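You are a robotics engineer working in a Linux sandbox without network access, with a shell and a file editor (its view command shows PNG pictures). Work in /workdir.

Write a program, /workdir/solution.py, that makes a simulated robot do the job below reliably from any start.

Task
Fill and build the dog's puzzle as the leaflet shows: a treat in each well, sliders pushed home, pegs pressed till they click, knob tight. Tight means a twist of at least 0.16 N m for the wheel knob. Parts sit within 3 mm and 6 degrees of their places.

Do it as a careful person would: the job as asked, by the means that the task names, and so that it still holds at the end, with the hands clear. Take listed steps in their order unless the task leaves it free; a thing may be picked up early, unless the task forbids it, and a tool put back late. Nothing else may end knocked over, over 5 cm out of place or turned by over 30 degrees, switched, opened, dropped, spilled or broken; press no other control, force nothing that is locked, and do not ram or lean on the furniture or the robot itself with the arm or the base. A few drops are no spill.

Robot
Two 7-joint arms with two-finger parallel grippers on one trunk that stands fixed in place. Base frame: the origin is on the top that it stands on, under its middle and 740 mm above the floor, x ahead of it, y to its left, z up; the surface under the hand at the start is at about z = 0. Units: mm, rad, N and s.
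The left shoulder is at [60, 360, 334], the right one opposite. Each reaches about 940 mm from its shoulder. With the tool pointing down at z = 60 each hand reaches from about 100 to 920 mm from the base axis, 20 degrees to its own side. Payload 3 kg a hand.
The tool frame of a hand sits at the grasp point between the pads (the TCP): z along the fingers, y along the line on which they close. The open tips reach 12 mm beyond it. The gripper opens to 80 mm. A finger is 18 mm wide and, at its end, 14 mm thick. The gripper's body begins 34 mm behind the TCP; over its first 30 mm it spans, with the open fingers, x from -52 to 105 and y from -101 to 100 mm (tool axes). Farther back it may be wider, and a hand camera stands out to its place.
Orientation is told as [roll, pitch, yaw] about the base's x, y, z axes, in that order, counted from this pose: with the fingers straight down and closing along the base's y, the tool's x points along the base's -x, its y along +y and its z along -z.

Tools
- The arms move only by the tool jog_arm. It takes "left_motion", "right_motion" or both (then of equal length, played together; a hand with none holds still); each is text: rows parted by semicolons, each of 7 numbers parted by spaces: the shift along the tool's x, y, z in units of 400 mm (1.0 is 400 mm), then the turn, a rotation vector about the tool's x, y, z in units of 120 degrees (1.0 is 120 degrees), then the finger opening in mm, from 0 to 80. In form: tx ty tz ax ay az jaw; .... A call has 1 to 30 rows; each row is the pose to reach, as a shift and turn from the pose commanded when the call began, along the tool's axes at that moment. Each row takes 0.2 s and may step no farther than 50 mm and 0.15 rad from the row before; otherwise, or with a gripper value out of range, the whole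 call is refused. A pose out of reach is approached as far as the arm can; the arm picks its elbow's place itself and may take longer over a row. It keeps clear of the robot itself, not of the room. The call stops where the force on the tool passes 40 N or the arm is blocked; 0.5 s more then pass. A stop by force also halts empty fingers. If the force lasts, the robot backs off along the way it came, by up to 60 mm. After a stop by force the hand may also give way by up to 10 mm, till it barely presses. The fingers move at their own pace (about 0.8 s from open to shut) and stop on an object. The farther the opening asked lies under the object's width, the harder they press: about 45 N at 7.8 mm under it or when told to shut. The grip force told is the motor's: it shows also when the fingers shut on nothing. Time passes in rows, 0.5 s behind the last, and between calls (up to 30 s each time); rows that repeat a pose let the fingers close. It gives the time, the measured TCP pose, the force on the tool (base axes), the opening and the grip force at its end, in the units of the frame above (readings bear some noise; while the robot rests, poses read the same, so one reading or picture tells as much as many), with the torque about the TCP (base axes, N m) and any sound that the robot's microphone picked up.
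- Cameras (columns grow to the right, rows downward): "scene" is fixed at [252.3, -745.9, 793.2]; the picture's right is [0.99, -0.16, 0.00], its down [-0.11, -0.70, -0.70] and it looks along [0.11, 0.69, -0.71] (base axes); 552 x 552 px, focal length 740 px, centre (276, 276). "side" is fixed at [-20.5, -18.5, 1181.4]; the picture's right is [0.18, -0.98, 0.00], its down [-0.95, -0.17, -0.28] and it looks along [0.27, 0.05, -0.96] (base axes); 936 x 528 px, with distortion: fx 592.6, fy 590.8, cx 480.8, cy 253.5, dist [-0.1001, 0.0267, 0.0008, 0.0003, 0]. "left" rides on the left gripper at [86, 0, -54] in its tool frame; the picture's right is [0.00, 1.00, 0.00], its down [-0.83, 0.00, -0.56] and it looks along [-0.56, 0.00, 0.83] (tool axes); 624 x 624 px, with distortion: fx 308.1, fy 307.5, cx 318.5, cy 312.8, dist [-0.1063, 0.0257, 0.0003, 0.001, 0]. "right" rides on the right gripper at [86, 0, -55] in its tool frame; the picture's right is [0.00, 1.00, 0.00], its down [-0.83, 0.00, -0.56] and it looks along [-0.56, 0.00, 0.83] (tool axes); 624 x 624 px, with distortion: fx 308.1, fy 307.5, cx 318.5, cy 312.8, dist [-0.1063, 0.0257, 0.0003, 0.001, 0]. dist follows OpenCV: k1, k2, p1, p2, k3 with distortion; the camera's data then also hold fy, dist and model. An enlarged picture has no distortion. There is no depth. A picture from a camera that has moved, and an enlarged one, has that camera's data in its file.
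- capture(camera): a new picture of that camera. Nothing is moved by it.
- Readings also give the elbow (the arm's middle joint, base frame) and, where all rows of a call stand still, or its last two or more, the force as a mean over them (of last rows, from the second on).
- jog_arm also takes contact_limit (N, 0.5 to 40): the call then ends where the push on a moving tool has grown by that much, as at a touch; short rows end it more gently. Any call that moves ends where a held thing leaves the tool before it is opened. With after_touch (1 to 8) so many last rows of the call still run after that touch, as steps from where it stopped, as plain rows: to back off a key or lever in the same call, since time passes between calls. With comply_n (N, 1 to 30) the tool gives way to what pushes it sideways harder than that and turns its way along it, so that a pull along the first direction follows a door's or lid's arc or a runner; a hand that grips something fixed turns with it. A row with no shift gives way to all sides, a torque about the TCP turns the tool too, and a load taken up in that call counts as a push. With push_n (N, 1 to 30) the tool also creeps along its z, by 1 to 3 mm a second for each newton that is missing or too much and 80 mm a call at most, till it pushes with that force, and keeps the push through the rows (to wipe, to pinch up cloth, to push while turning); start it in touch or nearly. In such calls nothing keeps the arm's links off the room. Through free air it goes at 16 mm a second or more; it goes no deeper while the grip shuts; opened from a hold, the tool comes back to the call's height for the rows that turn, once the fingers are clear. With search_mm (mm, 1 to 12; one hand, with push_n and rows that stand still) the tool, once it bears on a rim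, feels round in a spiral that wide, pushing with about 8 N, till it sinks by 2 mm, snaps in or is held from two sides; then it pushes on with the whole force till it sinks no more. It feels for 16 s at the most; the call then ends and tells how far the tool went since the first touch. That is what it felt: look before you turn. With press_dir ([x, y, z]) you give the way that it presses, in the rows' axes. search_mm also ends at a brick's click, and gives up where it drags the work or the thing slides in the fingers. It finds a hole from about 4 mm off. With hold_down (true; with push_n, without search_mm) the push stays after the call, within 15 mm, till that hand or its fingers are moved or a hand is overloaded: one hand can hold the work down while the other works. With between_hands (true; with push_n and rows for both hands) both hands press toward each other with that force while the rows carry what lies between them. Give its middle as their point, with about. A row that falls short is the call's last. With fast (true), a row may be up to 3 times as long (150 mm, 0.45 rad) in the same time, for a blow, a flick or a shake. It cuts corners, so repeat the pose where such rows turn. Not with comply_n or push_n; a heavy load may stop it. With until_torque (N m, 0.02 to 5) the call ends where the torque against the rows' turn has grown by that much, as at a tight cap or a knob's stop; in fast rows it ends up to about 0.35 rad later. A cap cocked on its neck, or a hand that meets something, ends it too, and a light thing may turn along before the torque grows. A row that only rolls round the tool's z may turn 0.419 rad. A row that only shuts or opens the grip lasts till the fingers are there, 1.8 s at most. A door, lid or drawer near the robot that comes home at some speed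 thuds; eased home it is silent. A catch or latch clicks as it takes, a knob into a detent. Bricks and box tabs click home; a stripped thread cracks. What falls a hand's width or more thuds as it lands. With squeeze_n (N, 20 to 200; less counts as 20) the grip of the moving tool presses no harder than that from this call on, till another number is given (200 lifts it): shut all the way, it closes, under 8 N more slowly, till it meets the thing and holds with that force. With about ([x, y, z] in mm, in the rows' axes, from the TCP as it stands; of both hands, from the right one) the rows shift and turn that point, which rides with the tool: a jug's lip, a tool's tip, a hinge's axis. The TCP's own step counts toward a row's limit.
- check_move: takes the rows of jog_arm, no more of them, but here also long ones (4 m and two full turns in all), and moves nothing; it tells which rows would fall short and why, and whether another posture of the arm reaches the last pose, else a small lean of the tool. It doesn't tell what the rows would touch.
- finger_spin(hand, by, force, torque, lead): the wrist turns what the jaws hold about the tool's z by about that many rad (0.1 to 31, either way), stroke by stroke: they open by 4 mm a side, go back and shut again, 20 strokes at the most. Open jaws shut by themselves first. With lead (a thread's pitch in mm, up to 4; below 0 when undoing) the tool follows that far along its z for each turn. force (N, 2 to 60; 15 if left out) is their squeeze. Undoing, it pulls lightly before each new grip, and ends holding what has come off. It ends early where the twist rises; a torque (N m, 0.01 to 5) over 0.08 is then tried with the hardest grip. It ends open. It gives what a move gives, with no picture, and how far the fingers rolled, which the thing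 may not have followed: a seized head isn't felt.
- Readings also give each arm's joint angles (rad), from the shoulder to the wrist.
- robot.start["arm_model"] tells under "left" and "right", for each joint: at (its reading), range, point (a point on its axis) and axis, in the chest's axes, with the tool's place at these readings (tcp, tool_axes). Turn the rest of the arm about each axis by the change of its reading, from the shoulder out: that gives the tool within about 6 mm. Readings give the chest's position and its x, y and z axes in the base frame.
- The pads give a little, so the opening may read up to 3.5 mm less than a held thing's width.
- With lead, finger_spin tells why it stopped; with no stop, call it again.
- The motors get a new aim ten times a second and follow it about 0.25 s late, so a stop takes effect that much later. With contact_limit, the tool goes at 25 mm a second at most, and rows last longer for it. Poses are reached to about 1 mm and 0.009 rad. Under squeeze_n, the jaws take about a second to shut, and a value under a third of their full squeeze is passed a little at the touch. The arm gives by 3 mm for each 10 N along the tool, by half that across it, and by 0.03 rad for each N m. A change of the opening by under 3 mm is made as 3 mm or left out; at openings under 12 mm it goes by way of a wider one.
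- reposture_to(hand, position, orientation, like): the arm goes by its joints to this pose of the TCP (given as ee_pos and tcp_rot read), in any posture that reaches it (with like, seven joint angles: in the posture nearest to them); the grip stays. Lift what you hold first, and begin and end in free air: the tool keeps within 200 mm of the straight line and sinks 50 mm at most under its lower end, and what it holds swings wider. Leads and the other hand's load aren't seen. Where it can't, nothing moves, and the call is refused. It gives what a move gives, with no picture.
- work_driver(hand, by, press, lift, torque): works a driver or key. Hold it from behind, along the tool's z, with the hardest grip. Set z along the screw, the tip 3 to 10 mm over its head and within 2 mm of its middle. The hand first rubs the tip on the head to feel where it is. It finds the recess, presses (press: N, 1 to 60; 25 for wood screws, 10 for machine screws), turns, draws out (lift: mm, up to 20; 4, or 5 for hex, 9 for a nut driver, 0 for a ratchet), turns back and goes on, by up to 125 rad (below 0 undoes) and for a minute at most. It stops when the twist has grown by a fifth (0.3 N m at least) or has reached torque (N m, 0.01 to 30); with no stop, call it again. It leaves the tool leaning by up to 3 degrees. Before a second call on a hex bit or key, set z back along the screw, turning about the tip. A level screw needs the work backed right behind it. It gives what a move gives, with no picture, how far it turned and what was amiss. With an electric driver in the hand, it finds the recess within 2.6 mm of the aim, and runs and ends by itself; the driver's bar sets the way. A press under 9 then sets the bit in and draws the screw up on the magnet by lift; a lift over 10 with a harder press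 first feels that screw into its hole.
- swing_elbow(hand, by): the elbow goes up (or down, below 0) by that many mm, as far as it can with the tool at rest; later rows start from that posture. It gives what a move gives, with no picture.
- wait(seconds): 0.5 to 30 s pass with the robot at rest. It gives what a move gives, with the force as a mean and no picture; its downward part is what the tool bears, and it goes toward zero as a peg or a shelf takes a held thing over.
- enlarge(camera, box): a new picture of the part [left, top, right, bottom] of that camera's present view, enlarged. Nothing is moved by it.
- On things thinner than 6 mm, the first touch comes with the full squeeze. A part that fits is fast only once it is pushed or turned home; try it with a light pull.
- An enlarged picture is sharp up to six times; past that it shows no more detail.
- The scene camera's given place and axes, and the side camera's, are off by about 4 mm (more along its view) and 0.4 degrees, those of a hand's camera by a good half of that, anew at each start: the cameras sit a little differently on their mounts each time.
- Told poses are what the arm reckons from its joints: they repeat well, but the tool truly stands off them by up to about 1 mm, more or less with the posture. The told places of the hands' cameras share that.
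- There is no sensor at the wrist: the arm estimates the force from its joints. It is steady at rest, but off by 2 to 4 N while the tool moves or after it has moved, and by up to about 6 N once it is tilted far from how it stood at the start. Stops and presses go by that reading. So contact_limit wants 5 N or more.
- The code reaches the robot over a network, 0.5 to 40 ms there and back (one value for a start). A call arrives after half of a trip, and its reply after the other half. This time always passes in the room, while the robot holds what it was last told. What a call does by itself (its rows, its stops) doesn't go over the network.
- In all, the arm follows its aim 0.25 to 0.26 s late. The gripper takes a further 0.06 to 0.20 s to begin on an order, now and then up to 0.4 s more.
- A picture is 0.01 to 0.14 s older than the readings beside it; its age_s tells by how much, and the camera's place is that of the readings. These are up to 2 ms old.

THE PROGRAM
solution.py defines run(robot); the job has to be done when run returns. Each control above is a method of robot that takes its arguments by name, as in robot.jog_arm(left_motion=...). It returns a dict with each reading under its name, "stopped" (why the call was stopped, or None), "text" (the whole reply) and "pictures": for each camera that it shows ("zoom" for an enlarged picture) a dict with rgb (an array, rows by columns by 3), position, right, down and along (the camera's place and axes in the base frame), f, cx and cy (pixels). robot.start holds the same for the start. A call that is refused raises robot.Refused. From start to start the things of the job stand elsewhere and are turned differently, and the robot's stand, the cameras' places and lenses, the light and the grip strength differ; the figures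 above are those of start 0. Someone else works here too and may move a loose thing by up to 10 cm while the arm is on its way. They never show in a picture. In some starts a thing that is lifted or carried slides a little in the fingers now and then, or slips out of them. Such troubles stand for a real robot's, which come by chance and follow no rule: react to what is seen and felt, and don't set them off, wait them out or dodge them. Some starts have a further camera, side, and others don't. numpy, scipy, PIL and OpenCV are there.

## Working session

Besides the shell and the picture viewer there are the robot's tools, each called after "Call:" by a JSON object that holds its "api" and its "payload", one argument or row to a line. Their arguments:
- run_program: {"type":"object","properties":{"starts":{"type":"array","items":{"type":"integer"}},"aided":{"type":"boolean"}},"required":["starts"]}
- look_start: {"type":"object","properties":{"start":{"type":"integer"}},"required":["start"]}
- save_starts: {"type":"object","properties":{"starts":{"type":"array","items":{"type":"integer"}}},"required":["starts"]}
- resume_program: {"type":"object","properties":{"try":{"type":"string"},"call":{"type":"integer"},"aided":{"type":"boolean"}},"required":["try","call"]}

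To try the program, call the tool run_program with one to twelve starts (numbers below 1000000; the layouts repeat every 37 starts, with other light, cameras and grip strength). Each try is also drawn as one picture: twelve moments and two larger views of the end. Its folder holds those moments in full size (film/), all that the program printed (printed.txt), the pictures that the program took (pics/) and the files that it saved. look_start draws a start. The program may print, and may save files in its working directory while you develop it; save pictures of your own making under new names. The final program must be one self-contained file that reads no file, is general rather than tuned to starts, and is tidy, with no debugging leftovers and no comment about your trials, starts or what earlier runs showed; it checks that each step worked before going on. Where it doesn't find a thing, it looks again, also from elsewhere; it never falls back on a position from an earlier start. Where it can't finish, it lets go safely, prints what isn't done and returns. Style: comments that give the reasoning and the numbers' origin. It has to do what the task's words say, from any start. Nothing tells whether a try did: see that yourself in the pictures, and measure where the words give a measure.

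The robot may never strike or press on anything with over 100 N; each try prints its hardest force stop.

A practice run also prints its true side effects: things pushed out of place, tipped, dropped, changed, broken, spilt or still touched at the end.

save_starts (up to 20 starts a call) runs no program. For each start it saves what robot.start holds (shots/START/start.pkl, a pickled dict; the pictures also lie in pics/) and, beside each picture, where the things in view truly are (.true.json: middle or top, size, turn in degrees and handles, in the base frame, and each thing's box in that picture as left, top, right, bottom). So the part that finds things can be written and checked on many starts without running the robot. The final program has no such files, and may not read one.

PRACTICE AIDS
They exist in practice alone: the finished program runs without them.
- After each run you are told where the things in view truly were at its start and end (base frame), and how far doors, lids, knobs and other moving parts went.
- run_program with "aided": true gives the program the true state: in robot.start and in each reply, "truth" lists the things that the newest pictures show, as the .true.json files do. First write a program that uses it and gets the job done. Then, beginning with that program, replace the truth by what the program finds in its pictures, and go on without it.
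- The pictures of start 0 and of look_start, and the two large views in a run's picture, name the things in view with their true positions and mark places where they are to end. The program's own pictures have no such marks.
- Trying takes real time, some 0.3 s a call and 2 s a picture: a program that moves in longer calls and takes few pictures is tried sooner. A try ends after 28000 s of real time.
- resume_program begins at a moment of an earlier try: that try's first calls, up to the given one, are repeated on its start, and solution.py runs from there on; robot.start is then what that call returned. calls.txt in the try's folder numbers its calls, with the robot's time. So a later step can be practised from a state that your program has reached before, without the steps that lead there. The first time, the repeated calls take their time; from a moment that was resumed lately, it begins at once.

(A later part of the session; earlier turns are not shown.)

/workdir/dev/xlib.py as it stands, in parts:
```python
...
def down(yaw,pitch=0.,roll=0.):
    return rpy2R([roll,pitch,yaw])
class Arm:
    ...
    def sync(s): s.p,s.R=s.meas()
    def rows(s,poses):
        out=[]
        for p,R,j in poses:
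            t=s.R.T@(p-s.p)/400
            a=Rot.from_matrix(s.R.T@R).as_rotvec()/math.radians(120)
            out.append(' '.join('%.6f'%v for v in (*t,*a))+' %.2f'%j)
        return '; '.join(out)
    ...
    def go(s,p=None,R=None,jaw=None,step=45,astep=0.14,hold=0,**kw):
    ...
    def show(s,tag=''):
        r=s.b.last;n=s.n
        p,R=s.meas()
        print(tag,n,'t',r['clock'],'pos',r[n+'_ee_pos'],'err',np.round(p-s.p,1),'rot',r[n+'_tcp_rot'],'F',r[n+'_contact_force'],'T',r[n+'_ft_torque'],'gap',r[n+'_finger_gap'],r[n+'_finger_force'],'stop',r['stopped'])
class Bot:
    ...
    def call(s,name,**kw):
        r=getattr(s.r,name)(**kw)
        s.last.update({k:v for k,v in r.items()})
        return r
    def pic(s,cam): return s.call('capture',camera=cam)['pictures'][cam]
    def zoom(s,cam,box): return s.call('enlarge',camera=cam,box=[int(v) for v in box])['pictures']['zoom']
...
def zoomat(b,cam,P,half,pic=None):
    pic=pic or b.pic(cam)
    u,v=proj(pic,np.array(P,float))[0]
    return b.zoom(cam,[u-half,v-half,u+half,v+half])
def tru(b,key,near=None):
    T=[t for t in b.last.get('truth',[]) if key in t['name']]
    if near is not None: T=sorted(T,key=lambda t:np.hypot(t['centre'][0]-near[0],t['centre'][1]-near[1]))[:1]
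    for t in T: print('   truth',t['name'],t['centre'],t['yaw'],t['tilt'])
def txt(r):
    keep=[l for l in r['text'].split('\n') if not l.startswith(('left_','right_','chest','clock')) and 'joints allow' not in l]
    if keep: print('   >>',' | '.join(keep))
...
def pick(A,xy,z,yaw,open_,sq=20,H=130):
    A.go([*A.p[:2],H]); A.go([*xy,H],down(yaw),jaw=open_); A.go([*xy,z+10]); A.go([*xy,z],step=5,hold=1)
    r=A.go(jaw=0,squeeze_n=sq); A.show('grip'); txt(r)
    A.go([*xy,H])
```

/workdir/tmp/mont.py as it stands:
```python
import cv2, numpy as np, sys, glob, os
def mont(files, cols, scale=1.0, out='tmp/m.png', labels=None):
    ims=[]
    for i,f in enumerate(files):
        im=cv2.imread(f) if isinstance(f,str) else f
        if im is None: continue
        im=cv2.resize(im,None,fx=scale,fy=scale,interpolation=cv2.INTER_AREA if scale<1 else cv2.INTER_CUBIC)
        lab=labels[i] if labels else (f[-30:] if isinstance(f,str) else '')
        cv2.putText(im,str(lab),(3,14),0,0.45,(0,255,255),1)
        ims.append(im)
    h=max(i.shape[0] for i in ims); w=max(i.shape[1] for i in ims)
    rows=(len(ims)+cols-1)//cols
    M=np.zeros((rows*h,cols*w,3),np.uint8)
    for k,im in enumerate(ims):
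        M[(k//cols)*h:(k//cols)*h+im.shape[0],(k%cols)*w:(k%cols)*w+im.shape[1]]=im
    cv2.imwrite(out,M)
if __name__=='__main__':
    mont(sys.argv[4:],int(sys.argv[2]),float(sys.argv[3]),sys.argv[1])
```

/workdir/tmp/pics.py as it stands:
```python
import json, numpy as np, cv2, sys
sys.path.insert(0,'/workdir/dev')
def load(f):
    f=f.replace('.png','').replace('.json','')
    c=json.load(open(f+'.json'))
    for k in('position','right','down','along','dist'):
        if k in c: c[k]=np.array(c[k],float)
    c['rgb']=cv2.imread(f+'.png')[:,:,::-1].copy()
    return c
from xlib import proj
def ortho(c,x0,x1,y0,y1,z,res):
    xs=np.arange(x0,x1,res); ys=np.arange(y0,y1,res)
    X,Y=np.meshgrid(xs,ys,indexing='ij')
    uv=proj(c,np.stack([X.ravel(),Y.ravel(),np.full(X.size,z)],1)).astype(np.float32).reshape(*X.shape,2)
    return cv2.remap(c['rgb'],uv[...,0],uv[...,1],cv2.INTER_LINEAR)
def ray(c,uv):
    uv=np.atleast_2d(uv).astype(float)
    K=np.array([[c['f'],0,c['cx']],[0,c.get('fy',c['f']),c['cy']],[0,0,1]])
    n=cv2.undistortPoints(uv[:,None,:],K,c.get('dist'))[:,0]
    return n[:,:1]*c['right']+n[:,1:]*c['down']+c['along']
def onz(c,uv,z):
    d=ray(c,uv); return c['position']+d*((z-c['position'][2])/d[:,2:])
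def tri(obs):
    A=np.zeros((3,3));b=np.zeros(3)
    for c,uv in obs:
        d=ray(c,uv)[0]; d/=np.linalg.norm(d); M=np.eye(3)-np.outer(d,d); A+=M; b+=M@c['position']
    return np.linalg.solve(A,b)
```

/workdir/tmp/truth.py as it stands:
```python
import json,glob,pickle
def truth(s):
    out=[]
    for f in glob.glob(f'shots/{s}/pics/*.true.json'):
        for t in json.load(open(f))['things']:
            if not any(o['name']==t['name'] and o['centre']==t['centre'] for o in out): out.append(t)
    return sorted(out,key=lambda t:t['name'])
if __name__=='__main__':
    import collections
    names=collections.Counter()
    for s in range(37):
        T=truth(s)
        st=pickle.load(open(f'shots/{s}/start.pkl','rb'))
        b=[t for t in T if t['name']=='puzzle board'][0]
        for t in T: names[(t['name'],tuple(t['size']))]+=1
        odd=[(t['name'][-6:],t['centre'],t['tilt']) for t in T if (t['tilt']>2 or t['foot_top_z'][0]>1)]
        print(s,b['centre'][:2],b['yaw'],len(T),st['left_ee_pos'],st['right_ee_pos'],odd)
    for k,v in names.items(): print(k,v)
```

```bash
cd /workdir; head -42 runs/008_start0/printed.txt | cut -c1-150
```

```text
g left t 338.0 pos [425.5, 21.3, 79.0] err [ 0.1 -0.2  0.2] rot [0.002, 0.004, 0.798] F [-0.8, 0.2, 0.0] T [-0.02, -0.21, 0.09] gap 31.7 45.0 stop Non
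0 0.76 0.764 [-0.08, -0.32, 0.34] [-1.3, 0.0, 0.1] 44.6 [([386.0, 22.0, 37.0], -90.0), ([427.0, 23.0, 42.0], -89.0)]
1 0.72 0.727 [-0.11, -0.2, 0.36] [-0.1, 0.3, 0.7] 45.0 [([386.0, 22.0, 37.0], -90.0), ([427.0, 23.0, 42.0], -89.0)]
2 0.68 0.697 [-0.1, -0.13, 0.73] [0.8, 0.8, 1.2] 45.5 [([386.0, 22.0, 37.0], -90.0), ([427.0, 23.0, 42.0], -89.0)]
3 0.64 0.668 [-0.06, -0.19, 0.93] [-0.3, 0.1, 1.0] 45.1 [([386.0, 22.0, 37.0], -90.0), ([427.0, 23.0, 42.0], -89.0)]
4 0.6 0.623 [-0.14, -0.31, 0.91] [-1.9, 0.3, 0.6] 45.4 [([386.0, 22.0, 37.0], -90.0), ([427.0, 23.0, 42.0], -89.0)]
5 0.56 0.581 [-0.08, -0.14, 0.88] [0.3, -1.0, 0.2] 44.9 [([386.0, 22.0, 37.0], -90.0), ([427.0, 23.0, 42.0], -89.0)]
6 0.52 0.543 [-0.07, -0.1, 0.82] [2.7, -2.9, -0.2] 44.8 [([386.0, 22.0, 37.0], -90.0), ([427.0, 23.0, 42.0], -89.0)]
7 0.48 0.501 [-0.17, -0.1, 0.81] [2.0, -1.2, 0.1] 44.7 [([386.0, 22.0, 37.0], -90.0), ([427.0, 23.0, 42.0], -89.0)]
8 0.44 0.461 [-0.04, -0.05, 0.66] [-0.6, -0.9, 0.5] 44.8 [([386.0, 22.0, 37.0], -90.0), ([427.0, 23.0, 42.0], -89.0)]
9 0.4 0.419 [-0.09, -0.02, 0.57] [-0.3, -0.3, -0.5] 45.2 [([386.0, 22.0, 37.0], -90.0), ([427.0, 23.0, 42.0], -89.0)]
10 0.36 0.373 [-0.06, -0.13, 0.57] [0.1, 0.2, -0.1] 45.2 [([386.0, 22.0, 37.0], -90.0), ([427.0, 23.0, 42.0], -89.0)]
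11 0.32 0.333 [-0.14, -0.19, 0.55] [-1.6, 0.4, -0.6] 44.5 [([386.0, 22.0, 37.0], -90.0), ([427.0, 23.0, 42.0], -89.0)]
12 0.28 0.29 [0.02, -0.08, 0.45] [-1.4, -0.7, -0.6] 45.1 [([386.0, 22.0, 37.0], -90.0), ([427.0, 23.0, 42.0], -89.0)]
13 0.24 0.25 [-0.02, -0.19, 0.38] [-1.8, -0.4, -0.3] 45.0 [([386.0, 22.0, 37.0], -90.0), ([427.0, 23.0, 42.0], -89.0)]
14 0.2 0.206 [-0.02, -0.21, 0.34] [-0.7, 0.2, -0.7] 45.1 [([386.0, 22.0, 37.0], -90.0), ([427.0, 23.0, 42.0], -89.0)]
15 0.16 0.166 [-0.1, -0.28, 0.3] [-1.6, 0.2, -0.1] 44.6 [([386.0, 22.0, 37.0], -90.0), ([427.0, 23.0, 42.0], -89.0)]
16 0.12 0.124 [-0.01, -0.12, 0.26] [-1.6, -0.5, -0.4] 45.0 [([386.0, 22.0, 37.0], -90.0), ([427.0, 23.0, 42.0], -89.0)]
17 0.08 0.094 [0.09, -0.11, 0.57] [-0.4, -1.6, -1.0] 45.6 [([386.0, 22.0, 37.0], -90.0), ([427.0, 23.0, 42.0], -89.0)]
18 0.04 0.061 [0.09, -0.08, 0.83] [-0.5, -2.2, -0.1] 44.7 [([386.0, 22.0, 37.0], -90.0), ([427.0, 23.0, 42.0], -89.0)]
19 -0.0 0.026 [-0.03, -0.06, 1.0] [3.5, -2.7, 0.5] 44.8 [([386.0, 22.0, 37.0], -90.0), ([427.0, 23.0, 42.0], -89.0)]
20 -0.04 -0.014 [-0.22, -0.03, 1.07] [1.9, -1.2, 0.1] 45.1 [([386.0, 22.0, 37.0], -90.0), ([427.0, 23.0, 42.0], -89.0)]
21 -0.08 -0.058 [-0.07, -0.03, 0.94] [0.2, -0.9, 0.6] 44.8 [([386.0, 22.0, 37.0], -90.0), ([427.0, 23.0, 42.0], -89.0)]
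22 -0.12 -0.098 [-0.03, -0.11, 0.81] [-0.8, -0.4, 0.7] 45.0 [([386.0, 22.0, 37.0], -90.0), ([427.0, 23.0, 42.0], -89.0)]
23 -0.16 -0.14 [-0.14, -0.2, 0.74] [-0.2, -0.3, -0.5] 45.1 [([386.0, 22.0, 37.0], -90.0), ([427.0, 23.0, 42.0], -89.0)]
24 -0.2 -0.185 [-0.27, -0.27, 0.53] [-1.6, 1.1, -0.5] 45.1 [([386.0, 22.0, 37.0], -90.0), ([427.0, 23.0, 42.0], -89.0)]
25 -0.24 -0.22 [-0.17, -0.45, 0.57] [-3.8, 0.8, -0.6] 44.8 [([386.0, 22.0, 37.0], -90.0), ([427.0, 23.0, 42.0], -89.0)]
26 -0.28 -0.267 [-0.12, -0.27, 0.54] [-1.8, -0.2, -0.9] 44.8 [([386.0, 22.0, 37.0], -90.0), ([427.0, 23.0, 42.0], -89.0)]
27 -0.32 -0.309 [-0.21, -0.11, 0.46] [-1.5, 1.7, -1.0] 44.8 [([386.0, 22.0, 37.0], -90.0), ([427.0, 23.0, 42.0], -89.0)]
28 -0.36 -0.347 [-0.13, -0.22, 0.38] [-0.6, 0.4, -0.3] 45.0 [([386.0, 22.0, 37.0], -90.0), ([427.0, 23.0, 42.0], -89.0)]
29 -0.4 -0.396 [-0.17, -0.39, 0.35] [-1.4, 1.4, 0.5] 45.1 [([386.0, 22.0, 37.0], -90.0), ([427.0, 23.0, 42.0], -89.0)]
30 -0.44 -0.436 [-0.24, -0.27, 0.31] [-1.0, 1.3, 0.5] 44.6 [([386.0, 22.0, 37.0], -90.0), ([427.0, 23.0, 42.0], -89.0)]
31 -0.48 -0.478 [-0.21, -0.2, 0.2] [-0.6, 0.8, 0.3] 45.1 [([386.0, 22.0, 37.0], -90.0), ([427.0, 23.0, 42.0], -89.0)]
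32 -0.52 -0.515 [-0.29, -0.19, 0.3] [-0.4, 1.2, -0.5] 44.9 [([386.0, 22.0, 37.0], -90.0), ([427.0, 23.0, 42.0], -89.0)]
33 -0.56 -0.544 [-0.13, -0.15, 0.59] [-0.2, 0.4, -0.7] 45.0 [([386.0, 22.0, 37.0], -90.0), ([427.0, 23.0, 42.0], -89.0)]
34 -0.6 -0.578 [-0.11, -0.13, 0.8] [-1.2, -0.6, -0.6] 45.2 [([386.0, 22.0, 37.0], -90.0), ([427.0, 23.0, 42.0], -89.0)]
35 -0.64 -0.614 [-0.02, -0.14, 0.97] [-1.4, -1.5, -0.4] 44.9 [([386.0, 22.0, 37.0], -90.0), ([427.0, 23.0, 42.0], -89.0)]
36 -0.68 -0.653 [-0.06, -0.21, 0.8] [-0.8, 2.4, -0.1] 45.5 [([386.0, 22.0, 37.0], -90.0), ([427.0, 23.0, 42.0], -89.0)]
37 -0.72 -0.693 [-0.03, -0.09, 0.74] [1.0, 2.9, 0.2] 45.0 [([386.0, 22.0, 37.0], -90.0), ([427.0, 23.0, 42.0], -89.0)]
38 -0.76 -0.735 [-0.14, -0.17, 0.75] [0.1, 3.4, -0.2] 44.7 [([386.0, 22.0, 37.0], -90.0), ([427.0, 23.0, 42.0], -89.0)]
39 -0.8 -0.783 [-0.3, -0.05, 0.64] [-0.9, 0.3, -0.3] 45.3 [([386.0, 22.0, 37.0], -90.0), ([427.0, 23.0, 42.0], -89.0)]
clock: 383.6
```

```bash
cd /workdir; grep -c -i "sound\|crack" runs/008_start0/printed.txt; cat > dev/x1.py <<'E'
def B(x,y): return [386+y,22-x]
def run(robot):
    b=Bot(robot); A=b.L
    A.jaw=50
    A.go(A.p+[0,0,100]); A.go([400,300,250],down(-1.5)); A.go([400,400,300],down(0))
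    A=b.R
    for xy,yaw,sx in (((378,-194),78-90,118),((537,-69),-169+90,-118)):
        pick(A,xy,22,math.radians(yaw),35,40); p=b.pic('right'); zoomat(b,'right',A.p+[0,0,-10],100,p); tru(b,'slider',xy)
        S=B(sx,-40); A.sync()
        A.go([*S,130],down(0)); A.go([*S,66],hold=1);  p=b.pic('right'); zoomat(b,'right',A.p+[0,0,-15],120,p)
        r=A.go([*S,48],step=1.5,contact_limit=5); A.show('down'); txt(r); tru(b,'slider',S)
        A.go(A.p+[0,0,0.7]); z=A.p[2]
        for y in (-15,0,20,40,52,56,58,60,62,64,66):
            r=A.go([*B(sx,y),z],step=3,hold=1); A.show('slide %d'%y); txt(r); tru(b,'slider',A.p); tru(b,'board')
            if abs(b.last['right_contact_force'][0])>14: break
        A.go(jaw=25,hold=1); A.go(A.p+[0,0,70]); A.sync(); tru(b,'slider',A.p)
    b.pic('right')
E
cat dev/xlib.py dev/x1.py > solution.py
```

```text
0
```

Call:
{"api": "resume_program", "payload": {
  "try": "007_start0",
  "call": 130,
  "aided": true
}}

```text
start 0: the program ran to its end; ended at 402 s after 58 calls; force stops 2, the hardest at 52 N; side effects: none; picture: runs/009_start0/film.png
truly, at the start (base frame, mm): puzzle board middle [388.0, 20.0, 37.0], turned -90.0 degrees; round dog treat middle [565.0, 263.0, 8.0], turned 44.0 degrees; round dog treat middle [369.0, 200.0, 11.0], turned -3.0 degrees; round dog treat middle [570.0, 72.0, 8.0], turned 163.0 degrees; round dog treat middle [138.0, 262.0, 8.0], turned -97.0 degrees; round dog treat middle [184.0, 343.0, 8.0], turned -36.0 degrees; round dog treat middle [479.0, 378.0, 8.0], turned -174.0 degrees; round dog treat middle [214.0, 102.0, 8.0], turned 12.0 degrees; round dog treat middle [234.0, 54.0, 8.0], turned 79.0 degrees; window wheel middle [479.0, 261.0, 11.0],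 turned -86.0 degrees; wheel collar middle [575.0, 531.0, 5.0], turned -65.0 degrees; puzzle slider middle [537.0, -69.0, 14.0], turned -169.0 degrees; puzzle slider middle [378.0, -194.0, 14.0], turned 78.0 degrees; red cone middle [555.0, -332.0, 21.0], turned 95.0 degrees; yellow cone middle [538.0, -207.0, 21.0], turned 9.0 degrees; blue cone middle [296.0, -319.0, 21.0], turned 71.0 degrees
truly, at the end (base frame, mm): puzzle board middle [333.0, 56.0, 37.0], turned -2.0 degrees; round dog treat middle [208.0, 213.0, 11.0], turned -179.0 degrees; round dog treat middle [138.0, 262.0, 8.0], turned -97.0 degrees; round dog treat middle [184.0, 343.0, 8.0], turned -36.0 degrees; round dog treat middle [331.0, 126.0, 16.0], turned -81.0 degrees; round dog treat middle [449.0, 113.0, 16.0], turned 10.0 degrees; round dog treat middle [212.0, 121.0, 16.0], turned 77.0 degrees; window wheel middle [333.0, 96.0, 42.0], turned -1.0 degrees; wheel collar middle [333.0, 96.0, 58.0], turned 14.0 degrees; puzzle slider middle [583.0, -57.0, 14.0], turned -165.0 degrees; puzzle slider middle [449.0, 37.0, 52.0], turned 159.0 degrees; red cone middle [555.0, -332.0, 21.0], turned 95.0 degrees; yellow cone middle [538.0, -207.0, 21.0], turned 9.0 degrees; blue cone middle [296.0, -319.0, 21.0], turned 71.0 degrees; wheel knob middle [334.0, 96.0, 72.0], turned 96.0 degrees; stop peg middle [201.0, -85.0, 9.0], turned 42.0 degrees
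.0 2
slide 40 right t 392.7 pos [424.0, 139.4, 56.5] err [-2.  -0.6 -0.4] rot [0.002, 0.018, -0.018] F [-4.8, 1.4, -6.1] T [-0.11, -0.15, -0.65] gap 4.8 41.2 stop None
   >> stops so far: 3, the hardest at 52 N
   truth puzzle slider [422.0, 37.0, 59.0] 161.0 2
   truth puzzle board [306.0, 55.0, 42.0] -2.0 2
slide 52 right t 394.3 pos [434.6, 139.0, 56.2] err [-3.4 -1.  -0.7] rot [0.0, 0.019, -0.017] F [-5.3, -0.3, -7.5] T [0.06, -0.21, -0.69] gap 4.8 40.9 stop None
   >> stops so far: 3, the hardest at 52 N
   truth puzzle slider [433.0, 37.0, 58.0] 160.0 2
   truth puzzle board [316.0, 55.0, 42.0] -2.0 2
slide 56 right t 395.4 pos [439.4, 139.2, 56.1] err [-2.6 -0.8 -0.8] rot [0.002, 0.017, -0.018] F [-5.5, -1.1, -7.5] T [0.16, -0.31, -0.66] gap 4.8 41.6 stop None
   >> stops so far: 3, the hardest at 52 N
   truth puzzle slider [438.0, 37.0, 58.0] 160.0 2
   truth puzzle board [321.0, 55.0, 42.0] -2.0 2
slide 58 right t 396.4 pos [441.0, 139.5, 55.8] err [-3.  -0.5 -1.1] rot [0.002, 0.017, -0.018] F [-3.9, -0.5, -8.0] T [0.05, -0.23, -0.62] gap 4.8 41.8 stop None
   >> stops so far: 3, the hardest at 52 N
   truth puzzle slider [440.0, 37.0, 58.0] 160.0 2
   truth puzzle board [323.0, 55.0, 42.0] -2.0 2
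slide 60 right t 397.3 pos [443.7, 139.4, 56.4] err [-2.3 -0.6 -0.5] rot [0.002, 0.017, -0.018] F [-4.0, 0.3, -7.9] T [0.04, -0.25, -0.68] gap 4.8 41.5 stop None
   >> stops so far: 3, the hardest at 52 N
   truth puzzle slider [442.0, 37.0, 59.0] 160.0 2
   truth puzzle board [326.0, 55.0, 42.0] -2.0 2
slide 62 right t 398.2 pos [445.2, 138.5, 55.9] err [-2.8 -1.5 -1. ] rot [0.002, 0.018, -0.019] F [-4.8, -0.4, -8.9] T [0.0, -0.2, -0.77] gap 4.8 41.3 stop None
   >> stops so far: 3, the hardest at 52 N
   truth puzzle slider [443.0, 36.0, 58.0] 160.0 2
   truth puzzle board [327.0, 55.0, 42.0] -2.0 2
slide 64 right t 399.2 pos [446.9, 139.0, 56.1] err [-3.1 -1.  -0.8] rot [0.002, 0.018, -0.019] F [-5.4, -0.4, -8.5] T [-0.04, -0.29, -0.81] gap 4.8 41.3 stop None
   >> stops so far: 3, the hardest at 52 N
   truth puzzle slider [445.0, 36.0, 58.0] 160.0 2
   truth puzzle board [329.0, 55.0, 42.0] -2.0 2
slide 66 right t 400.1 pos [449.7, 139.5, 56.1] err [-2.3 -0.5 -0.8] rot [0.002, 0.018, -0.018] F [-4.6, -1.8, -7.7] T [0.05, -0.21, -0.74] gap 4.8 41.4 stop None
   >> stops so far: 3, the hardest at 52 N
   truth puzzle slider [448.0, 37.0, 58.0] 160.0 2
   truth puzzle board [332.0, 55.0, 42.0] -2.0 2
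   truth puzzle slider [449.0, 37.0, 52.0] 159.0 0
```

```bash
cd /workdir; grep -v "stops so far: 1, the hardest at 40 N$" runs/009_start0/printed.txt | sed 's/rot \[[^]]*\]//; s/T \[[^]]*\]//; s/err \[[^]]*\]//; s/truth puzzle//' | cut -c1-120 | paste -sd' ' | sed 's/slide \([0-9-]\)/\nslide \1/g; s/grip/\ngrip/g; s/down/\ndown/g' | tr -s ' '| cut -c1-250;  python3 tmp/mont.py tmp/m1.png 5 0.6 $(ls runs/009_start0/pics/*zoom.png | tail -4) $(ls runs/009_start0/pics/*right.png | tail -1); tail -1 runs/009_start0/calls.txt
```

```text
grip right t 342.9 pos [377.8, -194.4, 21.2] F [-0.6, -0.1, 1.3] gap 14.0 36.1 stop None slider [378.0, -194.0, 122.0] 78.0 0 
down right t 348.5 pos [346.3, -95.4, 58.9] F [-0.1, -0.5, -0.7] gap 14.0 36.8 stop stopped in row 7 (right hand): th >> stops so far: 1, the hardest at 40 N | stopped in row 7 (right hand): the force on the tool changed by as much as slider [347.0, 
slide -15 right t 351.8 pos [369.9, -96.2, 59.4] F [-3.8, -0.2, 0.3] gap 14.0 36.8 stop None slider [370.0, -96.0, 52.0] 90.0 0 board [387.0, 22.0, 37.0] -90.0 0 
slide 0 right t 353.5 pos [383.5, -96.1, 58.9] F [-8.7, 0.2, 1.8] gap 14.0 36.3 stop None slider [384.0, -96.0, 52.0] 90.0 0 board [395.0, 21.0, 37.0] -87.0 0 
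slide 20 right t 355.6 pos [403.6, -96.4, 59.4] F [-8.9, -1.1, 1.3] gap 14.0 36.3 stop None slider [404.0, -96.0, 52.0] 90.0 1 board [408.0, 21.0, 37.0] -83.0 0 
slide 40 right t 357.8 pos [424.2, -98.1, 59.4] F [-5.6, -3.2, 0.7] gap 14.0 35.9 stop None slider [425.0, -98.0, 52.0] 90.0 1 board [417.0, 22.0, 37.0] -80.0 0 
slide 52 right t 359.3 pos [435.2, -96.4, 58.9] F [-9.4, 0.7, 1.9] gap 14.0 35.7 stop None slider [436.0, -96.0, 52.0] 90.0 1 board [423.0, 22.0, 37.0] -77.0 0 
slide 56 right t 360.5 pos [439.7, -96.4, 59.2] F [-8.1, 2.0, -0.1] gap 14.0 35.7 stop None slider [440.0, -96.0, 52.0] 90.0 1 board [426.0, 22.0, 37.0] -77.0 0 
slide 58 right t 361.4 pos [441.9, -96.2, 59.2] F [-7.5, 0.2, -2.0] gap 14.0 36.2 stop None slider [442.0, -96.0, 52.0] 90.0 1 board [427.0, 22.0, 37.0] -76.0 0 
slide 60 right t 362.4 pos [444.0, -95.9, 59.0] F [-8.8, -0.9, -0.7] gap 14.0 35.7 stop None slider [444.0, -96.0, 52.0] 90.0 1 board [428.0, 22.0, 37.0] -76.0 0 
slide 62 right t 363.3 pos [446.0, -96.1, 59.3] F [-7.0, -0.8, -0.3] gap 14.0 35.6 stop None slider [446.0, -96.0, 52.0] 90.0 1 board [429.0, 22.0, 37.0] -75.0 0 
slide 64 right t 364.2 pos [447.8, -95.9, 59.0] F [-9.1, -1.4, 0.3] gap 14.0 36.0 stop None slider [448.0, -96.0, 52.0] 90.0 1 board [430.0, 22.0, 37.0] -75.0 0 
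slide 66 right t 365.2 pos [449.4, -96.6, 59.0] F [-9.0, 0.8, -0.3] gap 14.0 36.8 stop None slider [450.0, -97.0, 52.0] 90.0 1 board [431.0, 22.0, 37.0] -75.0 0 slider [449.0, -97.0, 52.0] 90.0 0 
grip right t 375.6 pos [539.8, -69.1, 43.9] F [5.3, -2.1, 0.5] gap 5.3 43.2 stop None >> stops so far: 3, the hardest at 52 N slider [583.0, -57.0, 14.0] -165.0 0 
down right t 383.6 pos [347.1, 140.1, 56.2] F [1.6, 0.4, -7.3] gap 4.8 41.2 stop stopped in row 12 (right hand): the >> stops so far: 3, the hardest at 52 N | stopped in row 12 (right hand): the force on the tool changed by as much as slider [350.0, 
slide -15 right t 386.7 pos [367.4, 139.2, 55.5] F [-4.5, -0.8, -8.3] gap 4.8 41.8 stop None >> stops so far: 3, the hardest at 52 N slider [367.0, 37.0, 59.0] 162.0 2 board [251.0, 54.0, 42.0] -1.0 2 
slide 0 right t 388.4 pos [383.1, 139.5, 55.3] F [-6.0, 0.1, -7.1] gap 4.8 41.6 stop None >> stops so far: 3, the hardest at 52 N slider [382.0, 37.0, 58.0] 161.0 2 board [266.0, 55.0, 42.0] -1.0 2 
slide 20 right t 390.6 pos [403.0, 139.2, 56.1] F [-5.3, -1.5, -6.4] gap 4.8 41.6 stop None >> stops so far: 3, the hardest at 52 N slider [401.0, 37.0, 59.0] 161.0 2 board [285.0, 55.0, 42.0] -2.0 2 
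slide 40 right t 392.7 pos [424.0, 139.4, 56.5] F [-4.8, 1.4, -6.1] gap 4.8 41.2 stop None >> stops so far: 3, the hardest at 52 N slider [422.0, 37.0, 59.0] 161.0 2 board [306.0, 55.0, 42.0] -2.0 2 
slide 52 right t 394.3 pos [434.6, 139.0, 56.2] F [-5.3, -0.3, -7.5] gap 4.8 40.9 stop None >> stops so far: 3, the hardest at 52 N slider [433.0, 37.0, 58.0] 160.0 2 board [316.0, 55.0, 42.0] -2.0 2 
slide 56 right t 395.4 pos [439.4, 139.2, 56.1] F [-5.5, -1.1, -7.5] gap 4.8 41.6 stop None >> stops so far: 3, the hardest at 52 N slider [438.0, 37.0, 58.0] 160.0 2 board [321.0, 55.0, 42.0] -2.0 2 
slide 58 right t 396.4 pos [441.0, 139.5, 55.8] F [-3.9, -0.5, -8.0] gap 4.8 41.8 stop None >> stops so far: 3, the hardest at 52 N slider [440.0, 37.0, 58.0] 160.0 2 board [323.0, 55.0, 42.0] -2.0 2 
slide 60 right t 397.3 pos [443.7, 139.4, 56.4] F [-4.0, 0.3, -7.9] gap 4.8 41.5 stop None >> stops so far: 3, the hardest at 52 N slider [442.0, 37.0, 59.0] 160.0 2 board [326.0, 55.0, 42.0] -2.0 2 
slide 62 right t 398.2 pos [445.2, 138.5, 55.9] F [-4.8, -0.4, -8.9] gap 4.8 41.3 stop None >> stops so far: 3, the hardest at 52 N slider [443.0, 36.0, 58.0] 160.0 2 board [327.0, 55.0, 42.0] -2.0 2 
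slide 64 right t 399.2 pos [446.9, 139.0, 56.1] F [-5.4, -0.4, -8.5] gap 4.8 41.3 stop None >> stops so far: 3, the hardest at 52 N slider [445.0, 36.0, 58.0] 160.0 2 board [329.0, 55.0, 42.0] -2.0 2 
slide 66 right t 400.1 pos [449.7, 139.5, 56.1] F [-4.6, -1.8, -7.7] gap 4.8 41.4 stop None >> stops so far: 3, the hardest at 52 N slider [448.0, 37.0, 58.0] 160.0 2 board [332.0, 55.0, 42.0] -2.0 2 slider [449.0, 37.0, 52.0] 159.0 0
188 402.2 s capture
```

View /workdir/tmp/m1.png

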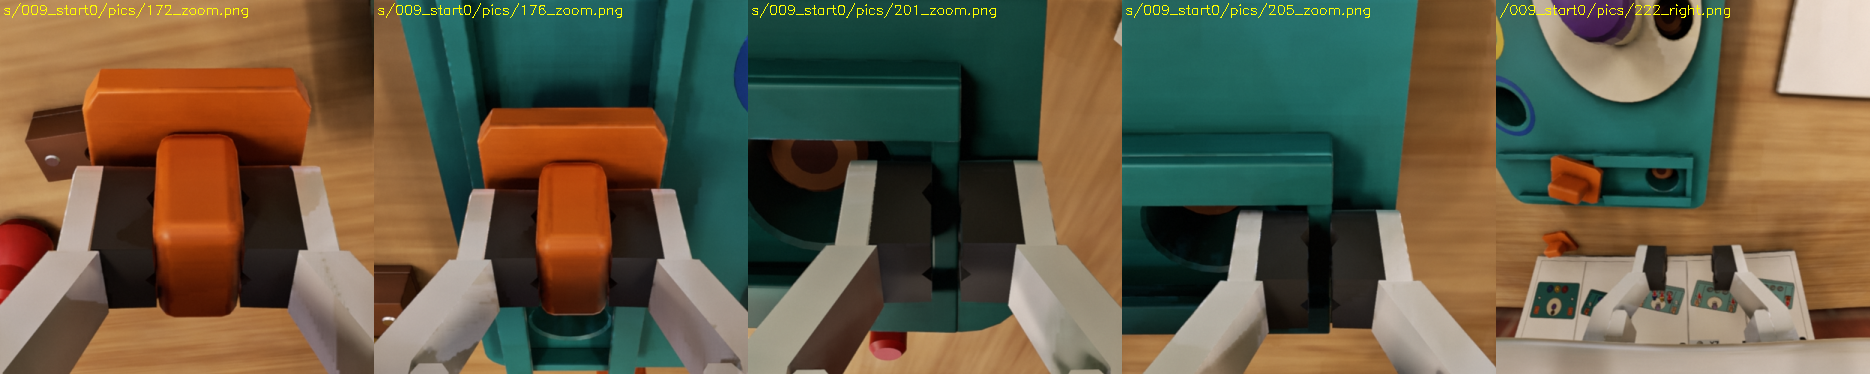

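```bash
cd /workdir; for r in runs/*; do echo $r $(stat -c %y $r/solution.py | cut -c12-19) $(stat -c %y $r/film.png | cut -c12-19) $(stat -c %y $r | cut -c12-19) $(tail -1 $r/calls.txt); done; ls -la --time-style=full-iso runs/009_start0/pics | tail -4; cat > tmp/a.py <<'E'
from pics import *
np.set_printoptions(precision=1,suppress=True)
c=load('/workdir/runs/009_start0/pics/176_zoom')
im=cv2.resize(c['rgb'][:,:,::-1],None,fx=1.5,fy=1.5)
cv2.imwrite('m1.png',im[:600])
E
cd tmp; python3 a.py
```

```text
runs/003_start0 06:28:32 00:00:00 06:28:58 9 2.8 s enlarge
runs/004_start0 06:30:07 00:00:00 06:31:42 44 17.6 s enlarge
runs/005_start0 06:33:56 00:00:00 06:37:58 68 108.2 s check_move
runs/006_start0 06:40:17 00:00:00 06:46:43 83 108.4 s jog_arm
runs/007_start0 06:47:57 00:00:00 07:13:39 130 329.1 s capture
runs/008_start0 07:14:48 00:00:00 07:45:44 174 383.6 s jog_arm
runs/009_start0 07:47:42 00:00:00 08:02:40 188 402.2 s capture
-rw-r--r-- 1 agent agent    192 1970-01-01 00:00:00.000000000 +0000 205_zoom.json
-rw-r--r-- 1 agent agent 388901 1970-01-01 00:00:00.000000000 +0000 205_zoom.png
-rw-r--r-- 1 agent agent    270 1970-01-01 00:00:00.000000000 +0000 222_right.json
-rw-r--r-- 1 agent agent 433932 1970-01-01 00:00:00.000000000 +0000 222_right.png
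```

View /workdir/tmp/m1.png

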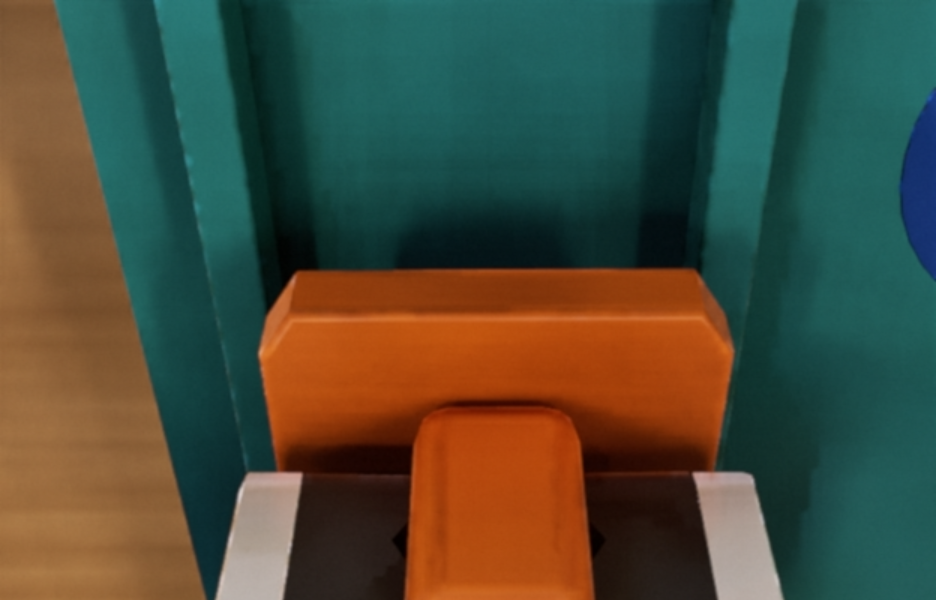

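```bash
cd /workdir; cat > tmp/a.py <<'E'
import sys; sys.path.insert(0,'tmp')
from truth import *
import numpy as np, cv2
im=np.full((900,1500,3),255,np.uint8)
col={'treat':(0,100,200),'wheel':(0,180,0),'collar':(0,0,0),'slider':(0,160,255),'cone':(255,0,0),'board':(180,180,0),'knob':(200,0,200)}
P=lambda x,y:(int(750-y),int(800-x))
for s in range(37):
    for t in truth(s):
        k=t['name'].split()[-1]; x,y,_=t['centre']
        if k=='board':
            a=np.radians(t['yaw']); R=np.array([[np.cos(a),-np.sin(a)],[np.sin(a),np.cos(a)]])
            cv2.polylines(im,[np.array([P(*(R@q+[x,y])) for q in([155,105],[-155,105],[-155,-105],[155,-105])])],True,(230,230,160))
        cv2.circle(im,P(x,y),4,col[k],-1)
for y in(360,-360): cv2.circle(im,P(60,y),70,(99,99,99),2); cv2.circle(im,P(60,y),780,(199,199,199),1); cv2.circle(im,P(60,y),280,(199,199,199),1)
for v in range(-700,800,100): cv2.putText(im,str(v),P(-80,v+15),0,0.45,(0,0,0)); cv2.putText(im,str(v),P(v,745),0,0.45,(0,0,0))
cv2.imwrite('tmp/m1.png',cv2.resize(im,None,fx=0.8,fy=0.8,interpolation=cv2.INTER_AREA))
E
python3 tmp/a.py
```

```text
(no output)
```

View /workdir/tmp/m1.png

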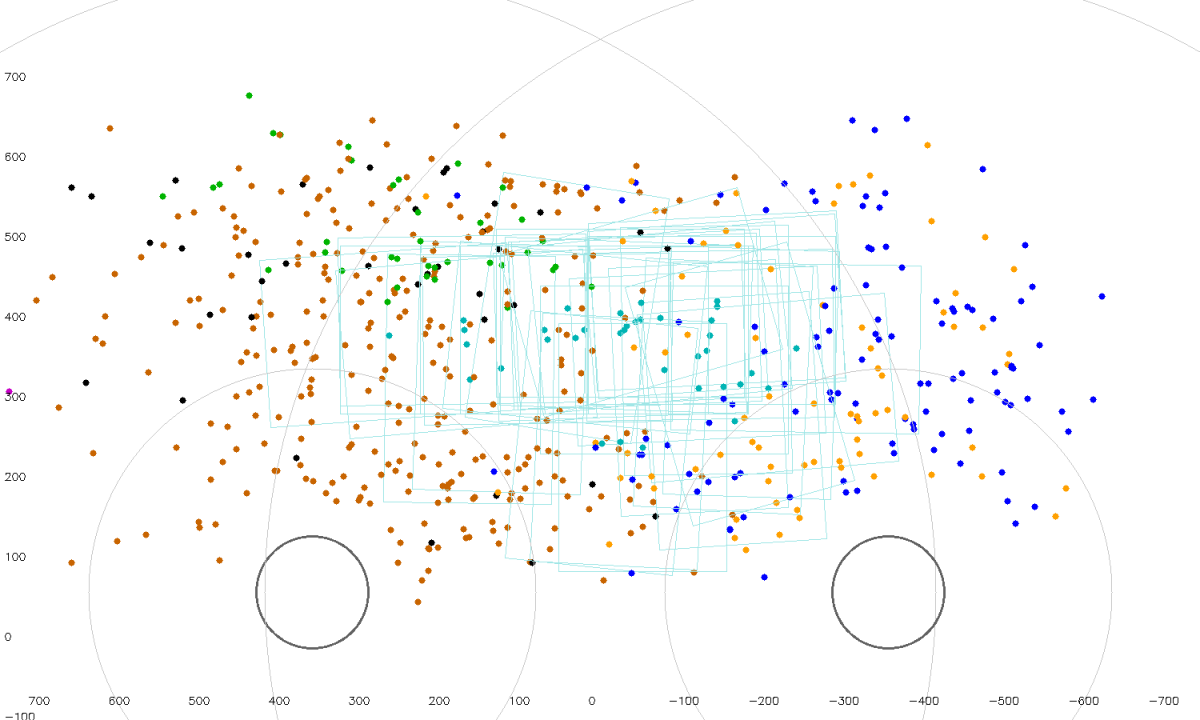

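```bash
cd /workdir; cat > tmp/a.py <<'E'
import sys; sys.path.insert(0,'tmp')
from truth import *
import numpy as np
S={'L':np.array([60,360]),'R':np.array([60,-360])}
for s in range(37):
    out=[]
    T=truth(s); b=[t for t in T if 'board' in t['name']][0]
    a=np.radians(b['yaw']); R=np.array([[np.cos(a),-np.sin(a)],[np.sin(a),np.cos(a)]])
    for t in T:
        if t is b: continue
        d={k:int(np.hypot(*(np.array(t['centre'][:2])-v))) for k,v in S.items()}
        if min(d.values())<275 and max(d.values())>740: out.append((t['name'].split()[-1],[int(v) for v in t['centre'][:2]],min(d.values()),max(d.values())))
    pts=[R@q+b['centre'][:2] for q in([118,62],[-118,62],[118,-45],[-118,-45],[54,-64],[-54,-64],[0,39])]
    print(s,{k:(int(min(np.hypot(*(p-v)) for p in pts)),int(max(np.hypot(*(p-v)) for p in pts))) for k,v in S.items()},out)
E
python3 tmp/a.py
```

```text
0 {'L': (359, 601), 'R': (385, 632)} []
1 {'L': (490, 747), 'R': (321, 523)} []
2 {'L': (440, 698), 'R': (282, 501)} []
3 {'L': (413, 665), 'R': (356, 585)} [('treat', [305, 374], 245, 773)]
4 {'L': (392, 640), 'R': (353, 593)} [('slider', [288, -359], 228, 754)]
5 {'L': (508, 714), 'R': (202, 455)} [('cone', [277, -381], 218, 772), ('cone', [174, -509], 187, 876)]
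6 {'L': (331, 564), 'R': (421, 672)} [('treat', [326, 361], 266, 768), ('treat', [219, 375], 159, 752)]
7 {'L': (384, 634), 'R': (355, 594)} []
8 {'L': (354, 610), 'R': (425, 641)} []
9 {'L': (211, 463), 'R': (485, 684)} [('treat', [281, 431], 232, 821)]
10 {'L': (407, 658), 'R': (356, 588)} [('cone', [238, -417], 186, 797), ('treat', [267, 466], 232, 851)]
11 {'L': (447, 642), 'R': (232, 479)} [('slider', [207, -414], 156, 787), ('cone', [210, -502], 206, 874)]
12 {'L': (470, 681), 'R': (257, 510)} [('cone', [300, -463], 261, 857), ('cone', [167, -543], 211, 909)]
13 {'L': (495, 752), 'R': (333, 530)} [('slider', [155, -569], 229, 933), ('slider', [279, -381], 220, 772)]
14 {'L': (552, 810), 'R': (247, 435)} [('slider', [241, -465], 209, 844)]
15 {'L': (468, 724), 'R': (296, 511)} [('slider', [331, -352], 271, 761)]
16 {'L': (468, 676), 'R': (216, 459)} []
17 {'L': (493, 671), 'R': (158, 409)} [('cone', [321, -410], 265, 813), ('treat', [202, 368], 142, 741), ('treat', [316, 363], 256, 766)]
18 {'L': (400, 644), 'R': (353, 596)} [('treat', [212, 404], 158, 778)]
19 {'L': (257, 443), 'R': (577, 834)} [('treat', [124, 604], 252, 966), ('treat', [100, 476], 122, 836)]
20 {'L': (498, 756), 'R': (215, 410)} [('slider', [190, -582], 257, 950), ('cone', [262, -461], 225, 845)]
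21 {'L': (301, 506), 'R': (508, 763)} [('treat', [132, 568], 220, 930), ('treat', [201, 487], 189, 858)]
22 {'L': (236, 488), 'R': (471, 673)} [('treat', [148, 502], 167, 866), ('treat', [317, 426], 265, 826)]
23 {'L': (397, 653), 'R': (283, 523)} [('cone', [270, -391], 212, 779), ('treat', [246, 420], 195, 801), ('cone', [146, -519], 180, 883)]
24 {'L': (325, 531), 'R': (303, 498)} [('treat', [310, 439], 262, 837)]
25 {'L': (356, 546), 'R': (269, 474)} [('cone', [264, -392], 206, 779)]
26 {'L': (404, 649), 'R': (373, 611)} [('cone', [286, -407], 230, 799), ('collar', [228, 380], 169, 758)]
27 {'L': (321, 559), 'R': (411, 662)} [('cone', [234, -367], 174, 747), ('treat', [241, 530], 248, 908), ('treat', [145, 481], 147, 845), ('treat', [223, 472], 197, 847), ('treat', [279, 402], 222, 792)]
28 {'L': (481, 736), 'R': (312, 525)} [('cone', [221, -450], 184, 825)]
29 {'L': (430, 686), 'R': (350, 566)} [('treat', [252, 374], 192, 758)]
30 {'L': (524, 684), 'R': (188, 445)} [('treat', [273, 361], 213, 751), ('cone', [246, -365], 186, 748)]
31 {'L': (392, 640), 'R': (353, 593)} [('treat', [308, 362], 248, 763)]
32 {'L': (297, 514), 'R': (325, 511)} [('cone', [258, -427], 209, 811), ('treat', [239, 455], 202, 834), ('treat', [305, 455], 262, 851)]
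33 {'L': (338, 571), 'R': (371, 627)} [('slider', [205, -477], 186, 849), ('treat', [271, 487], 246, 872)]
34 {'L': (292, 496), 'R': (499, 756)} []
35 {'L': (266, 488), 'R': (490, 743)} [('treat', [184, 442], 148, 811), ('treat', [141, 501], 162, 864)]
36 {'L': (421, 680), 'R': (395, 586)} [('cone', [321, -400], 264, 803), ('treat', [212, 407], 159, 781)]
```

```bash
cd /workdir; cat >> dev/xlib.py <<'E'
def both(b,pl,Rl,pr,Rr,fast=False,hold=0):
    n=1
    st,ast=(140,0.42) if fast else (45,0.14)
    for A,p,R in((b.L,pl,Rl),(b.R,pr,Rr)):
        n=max(n,int(math.ceil(max(np.linalg.norm(np.array(p)-A.p)/st,np.linalg.norm(Rot.from_matrix(R@A.R.T).as_rotvec())/ast))))
    kw={}
    for A,p,R in((b.L,pl,Rl),(b.R,pr,Rr)):
        p=np.array(p,float); rv=Rot.from_matrix(R@A.R.T).as_rotvec()
        poses=[(A.p+(p-A.p)*k/n,Rot.from_rotvec(rv*k/n).as_matrix()@A.R,A.jaw) for k in range(1,n+1)]
        kw[A.n+'_motion']=A.rows(poses+[poses[-1]]*hold); A.p,A.R=p,R
    if fast: kw['fast']=True
    return b.call('jog_arm',**kw)
def lpic(b,cam,name,box=None):
    p=b.pic(cam) if box is None else b.zoom(cam,box)
    d=dict(p); d['ee']=b.last[cam+'_ee_pos']; d['rot']=b.last[cam+'_tcp_rot']; d['q']=b.last[cam+'_joint angles']
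    d['rgb']=cv2.imencode('.png',p['rgb'])[1]
    pickle.dump(d,open(name+'.pkl','wb'))
    return p
E
cat > dev/x1.py <<'E'
def run(robot):
    b=Bot(robot)
    bd=[t for t in robot.start['truth'] if 'board' in t['name']][0]['centre']
    both(b,[500,400,380],down(0,0.45),[500,-330,380],down(0,0.45)); b.L.show(); b.R.show()
    lpic(b,'left','sL0'); lpic(b,'right','sR0')
    for A,O,sg in((b.L,b.R,1),(b.R,b.L,-1)):
        phi=math.atan2(bd[1]-360*sg,bd[0]-60)
        if A is b.L: both(b,[bd[0],bd[1],200],down(phi+1.2),[480,-520,380],down(0,0.45))
        else: both(b,[480,560,380],down(0,0.45),[bd[0],bd[1],200],down(phi-1.2))
        A.show(); lpic(b,O.n,'s%s1'%O.n[0].upper())
        lpic(b,A.n,'c%s0'%A.n[0].upper())
        for k in(1,2):
            A.go(R=down(phi+sg*(1.2-1.45*k)),astep=0.4); A.show(); lpic(b,A.n,'c%s%d'%(A.n[0].upper(),k))
E
cat dev/xlib.py dev/x1.py > solution.py
```

```text
(no output)
```

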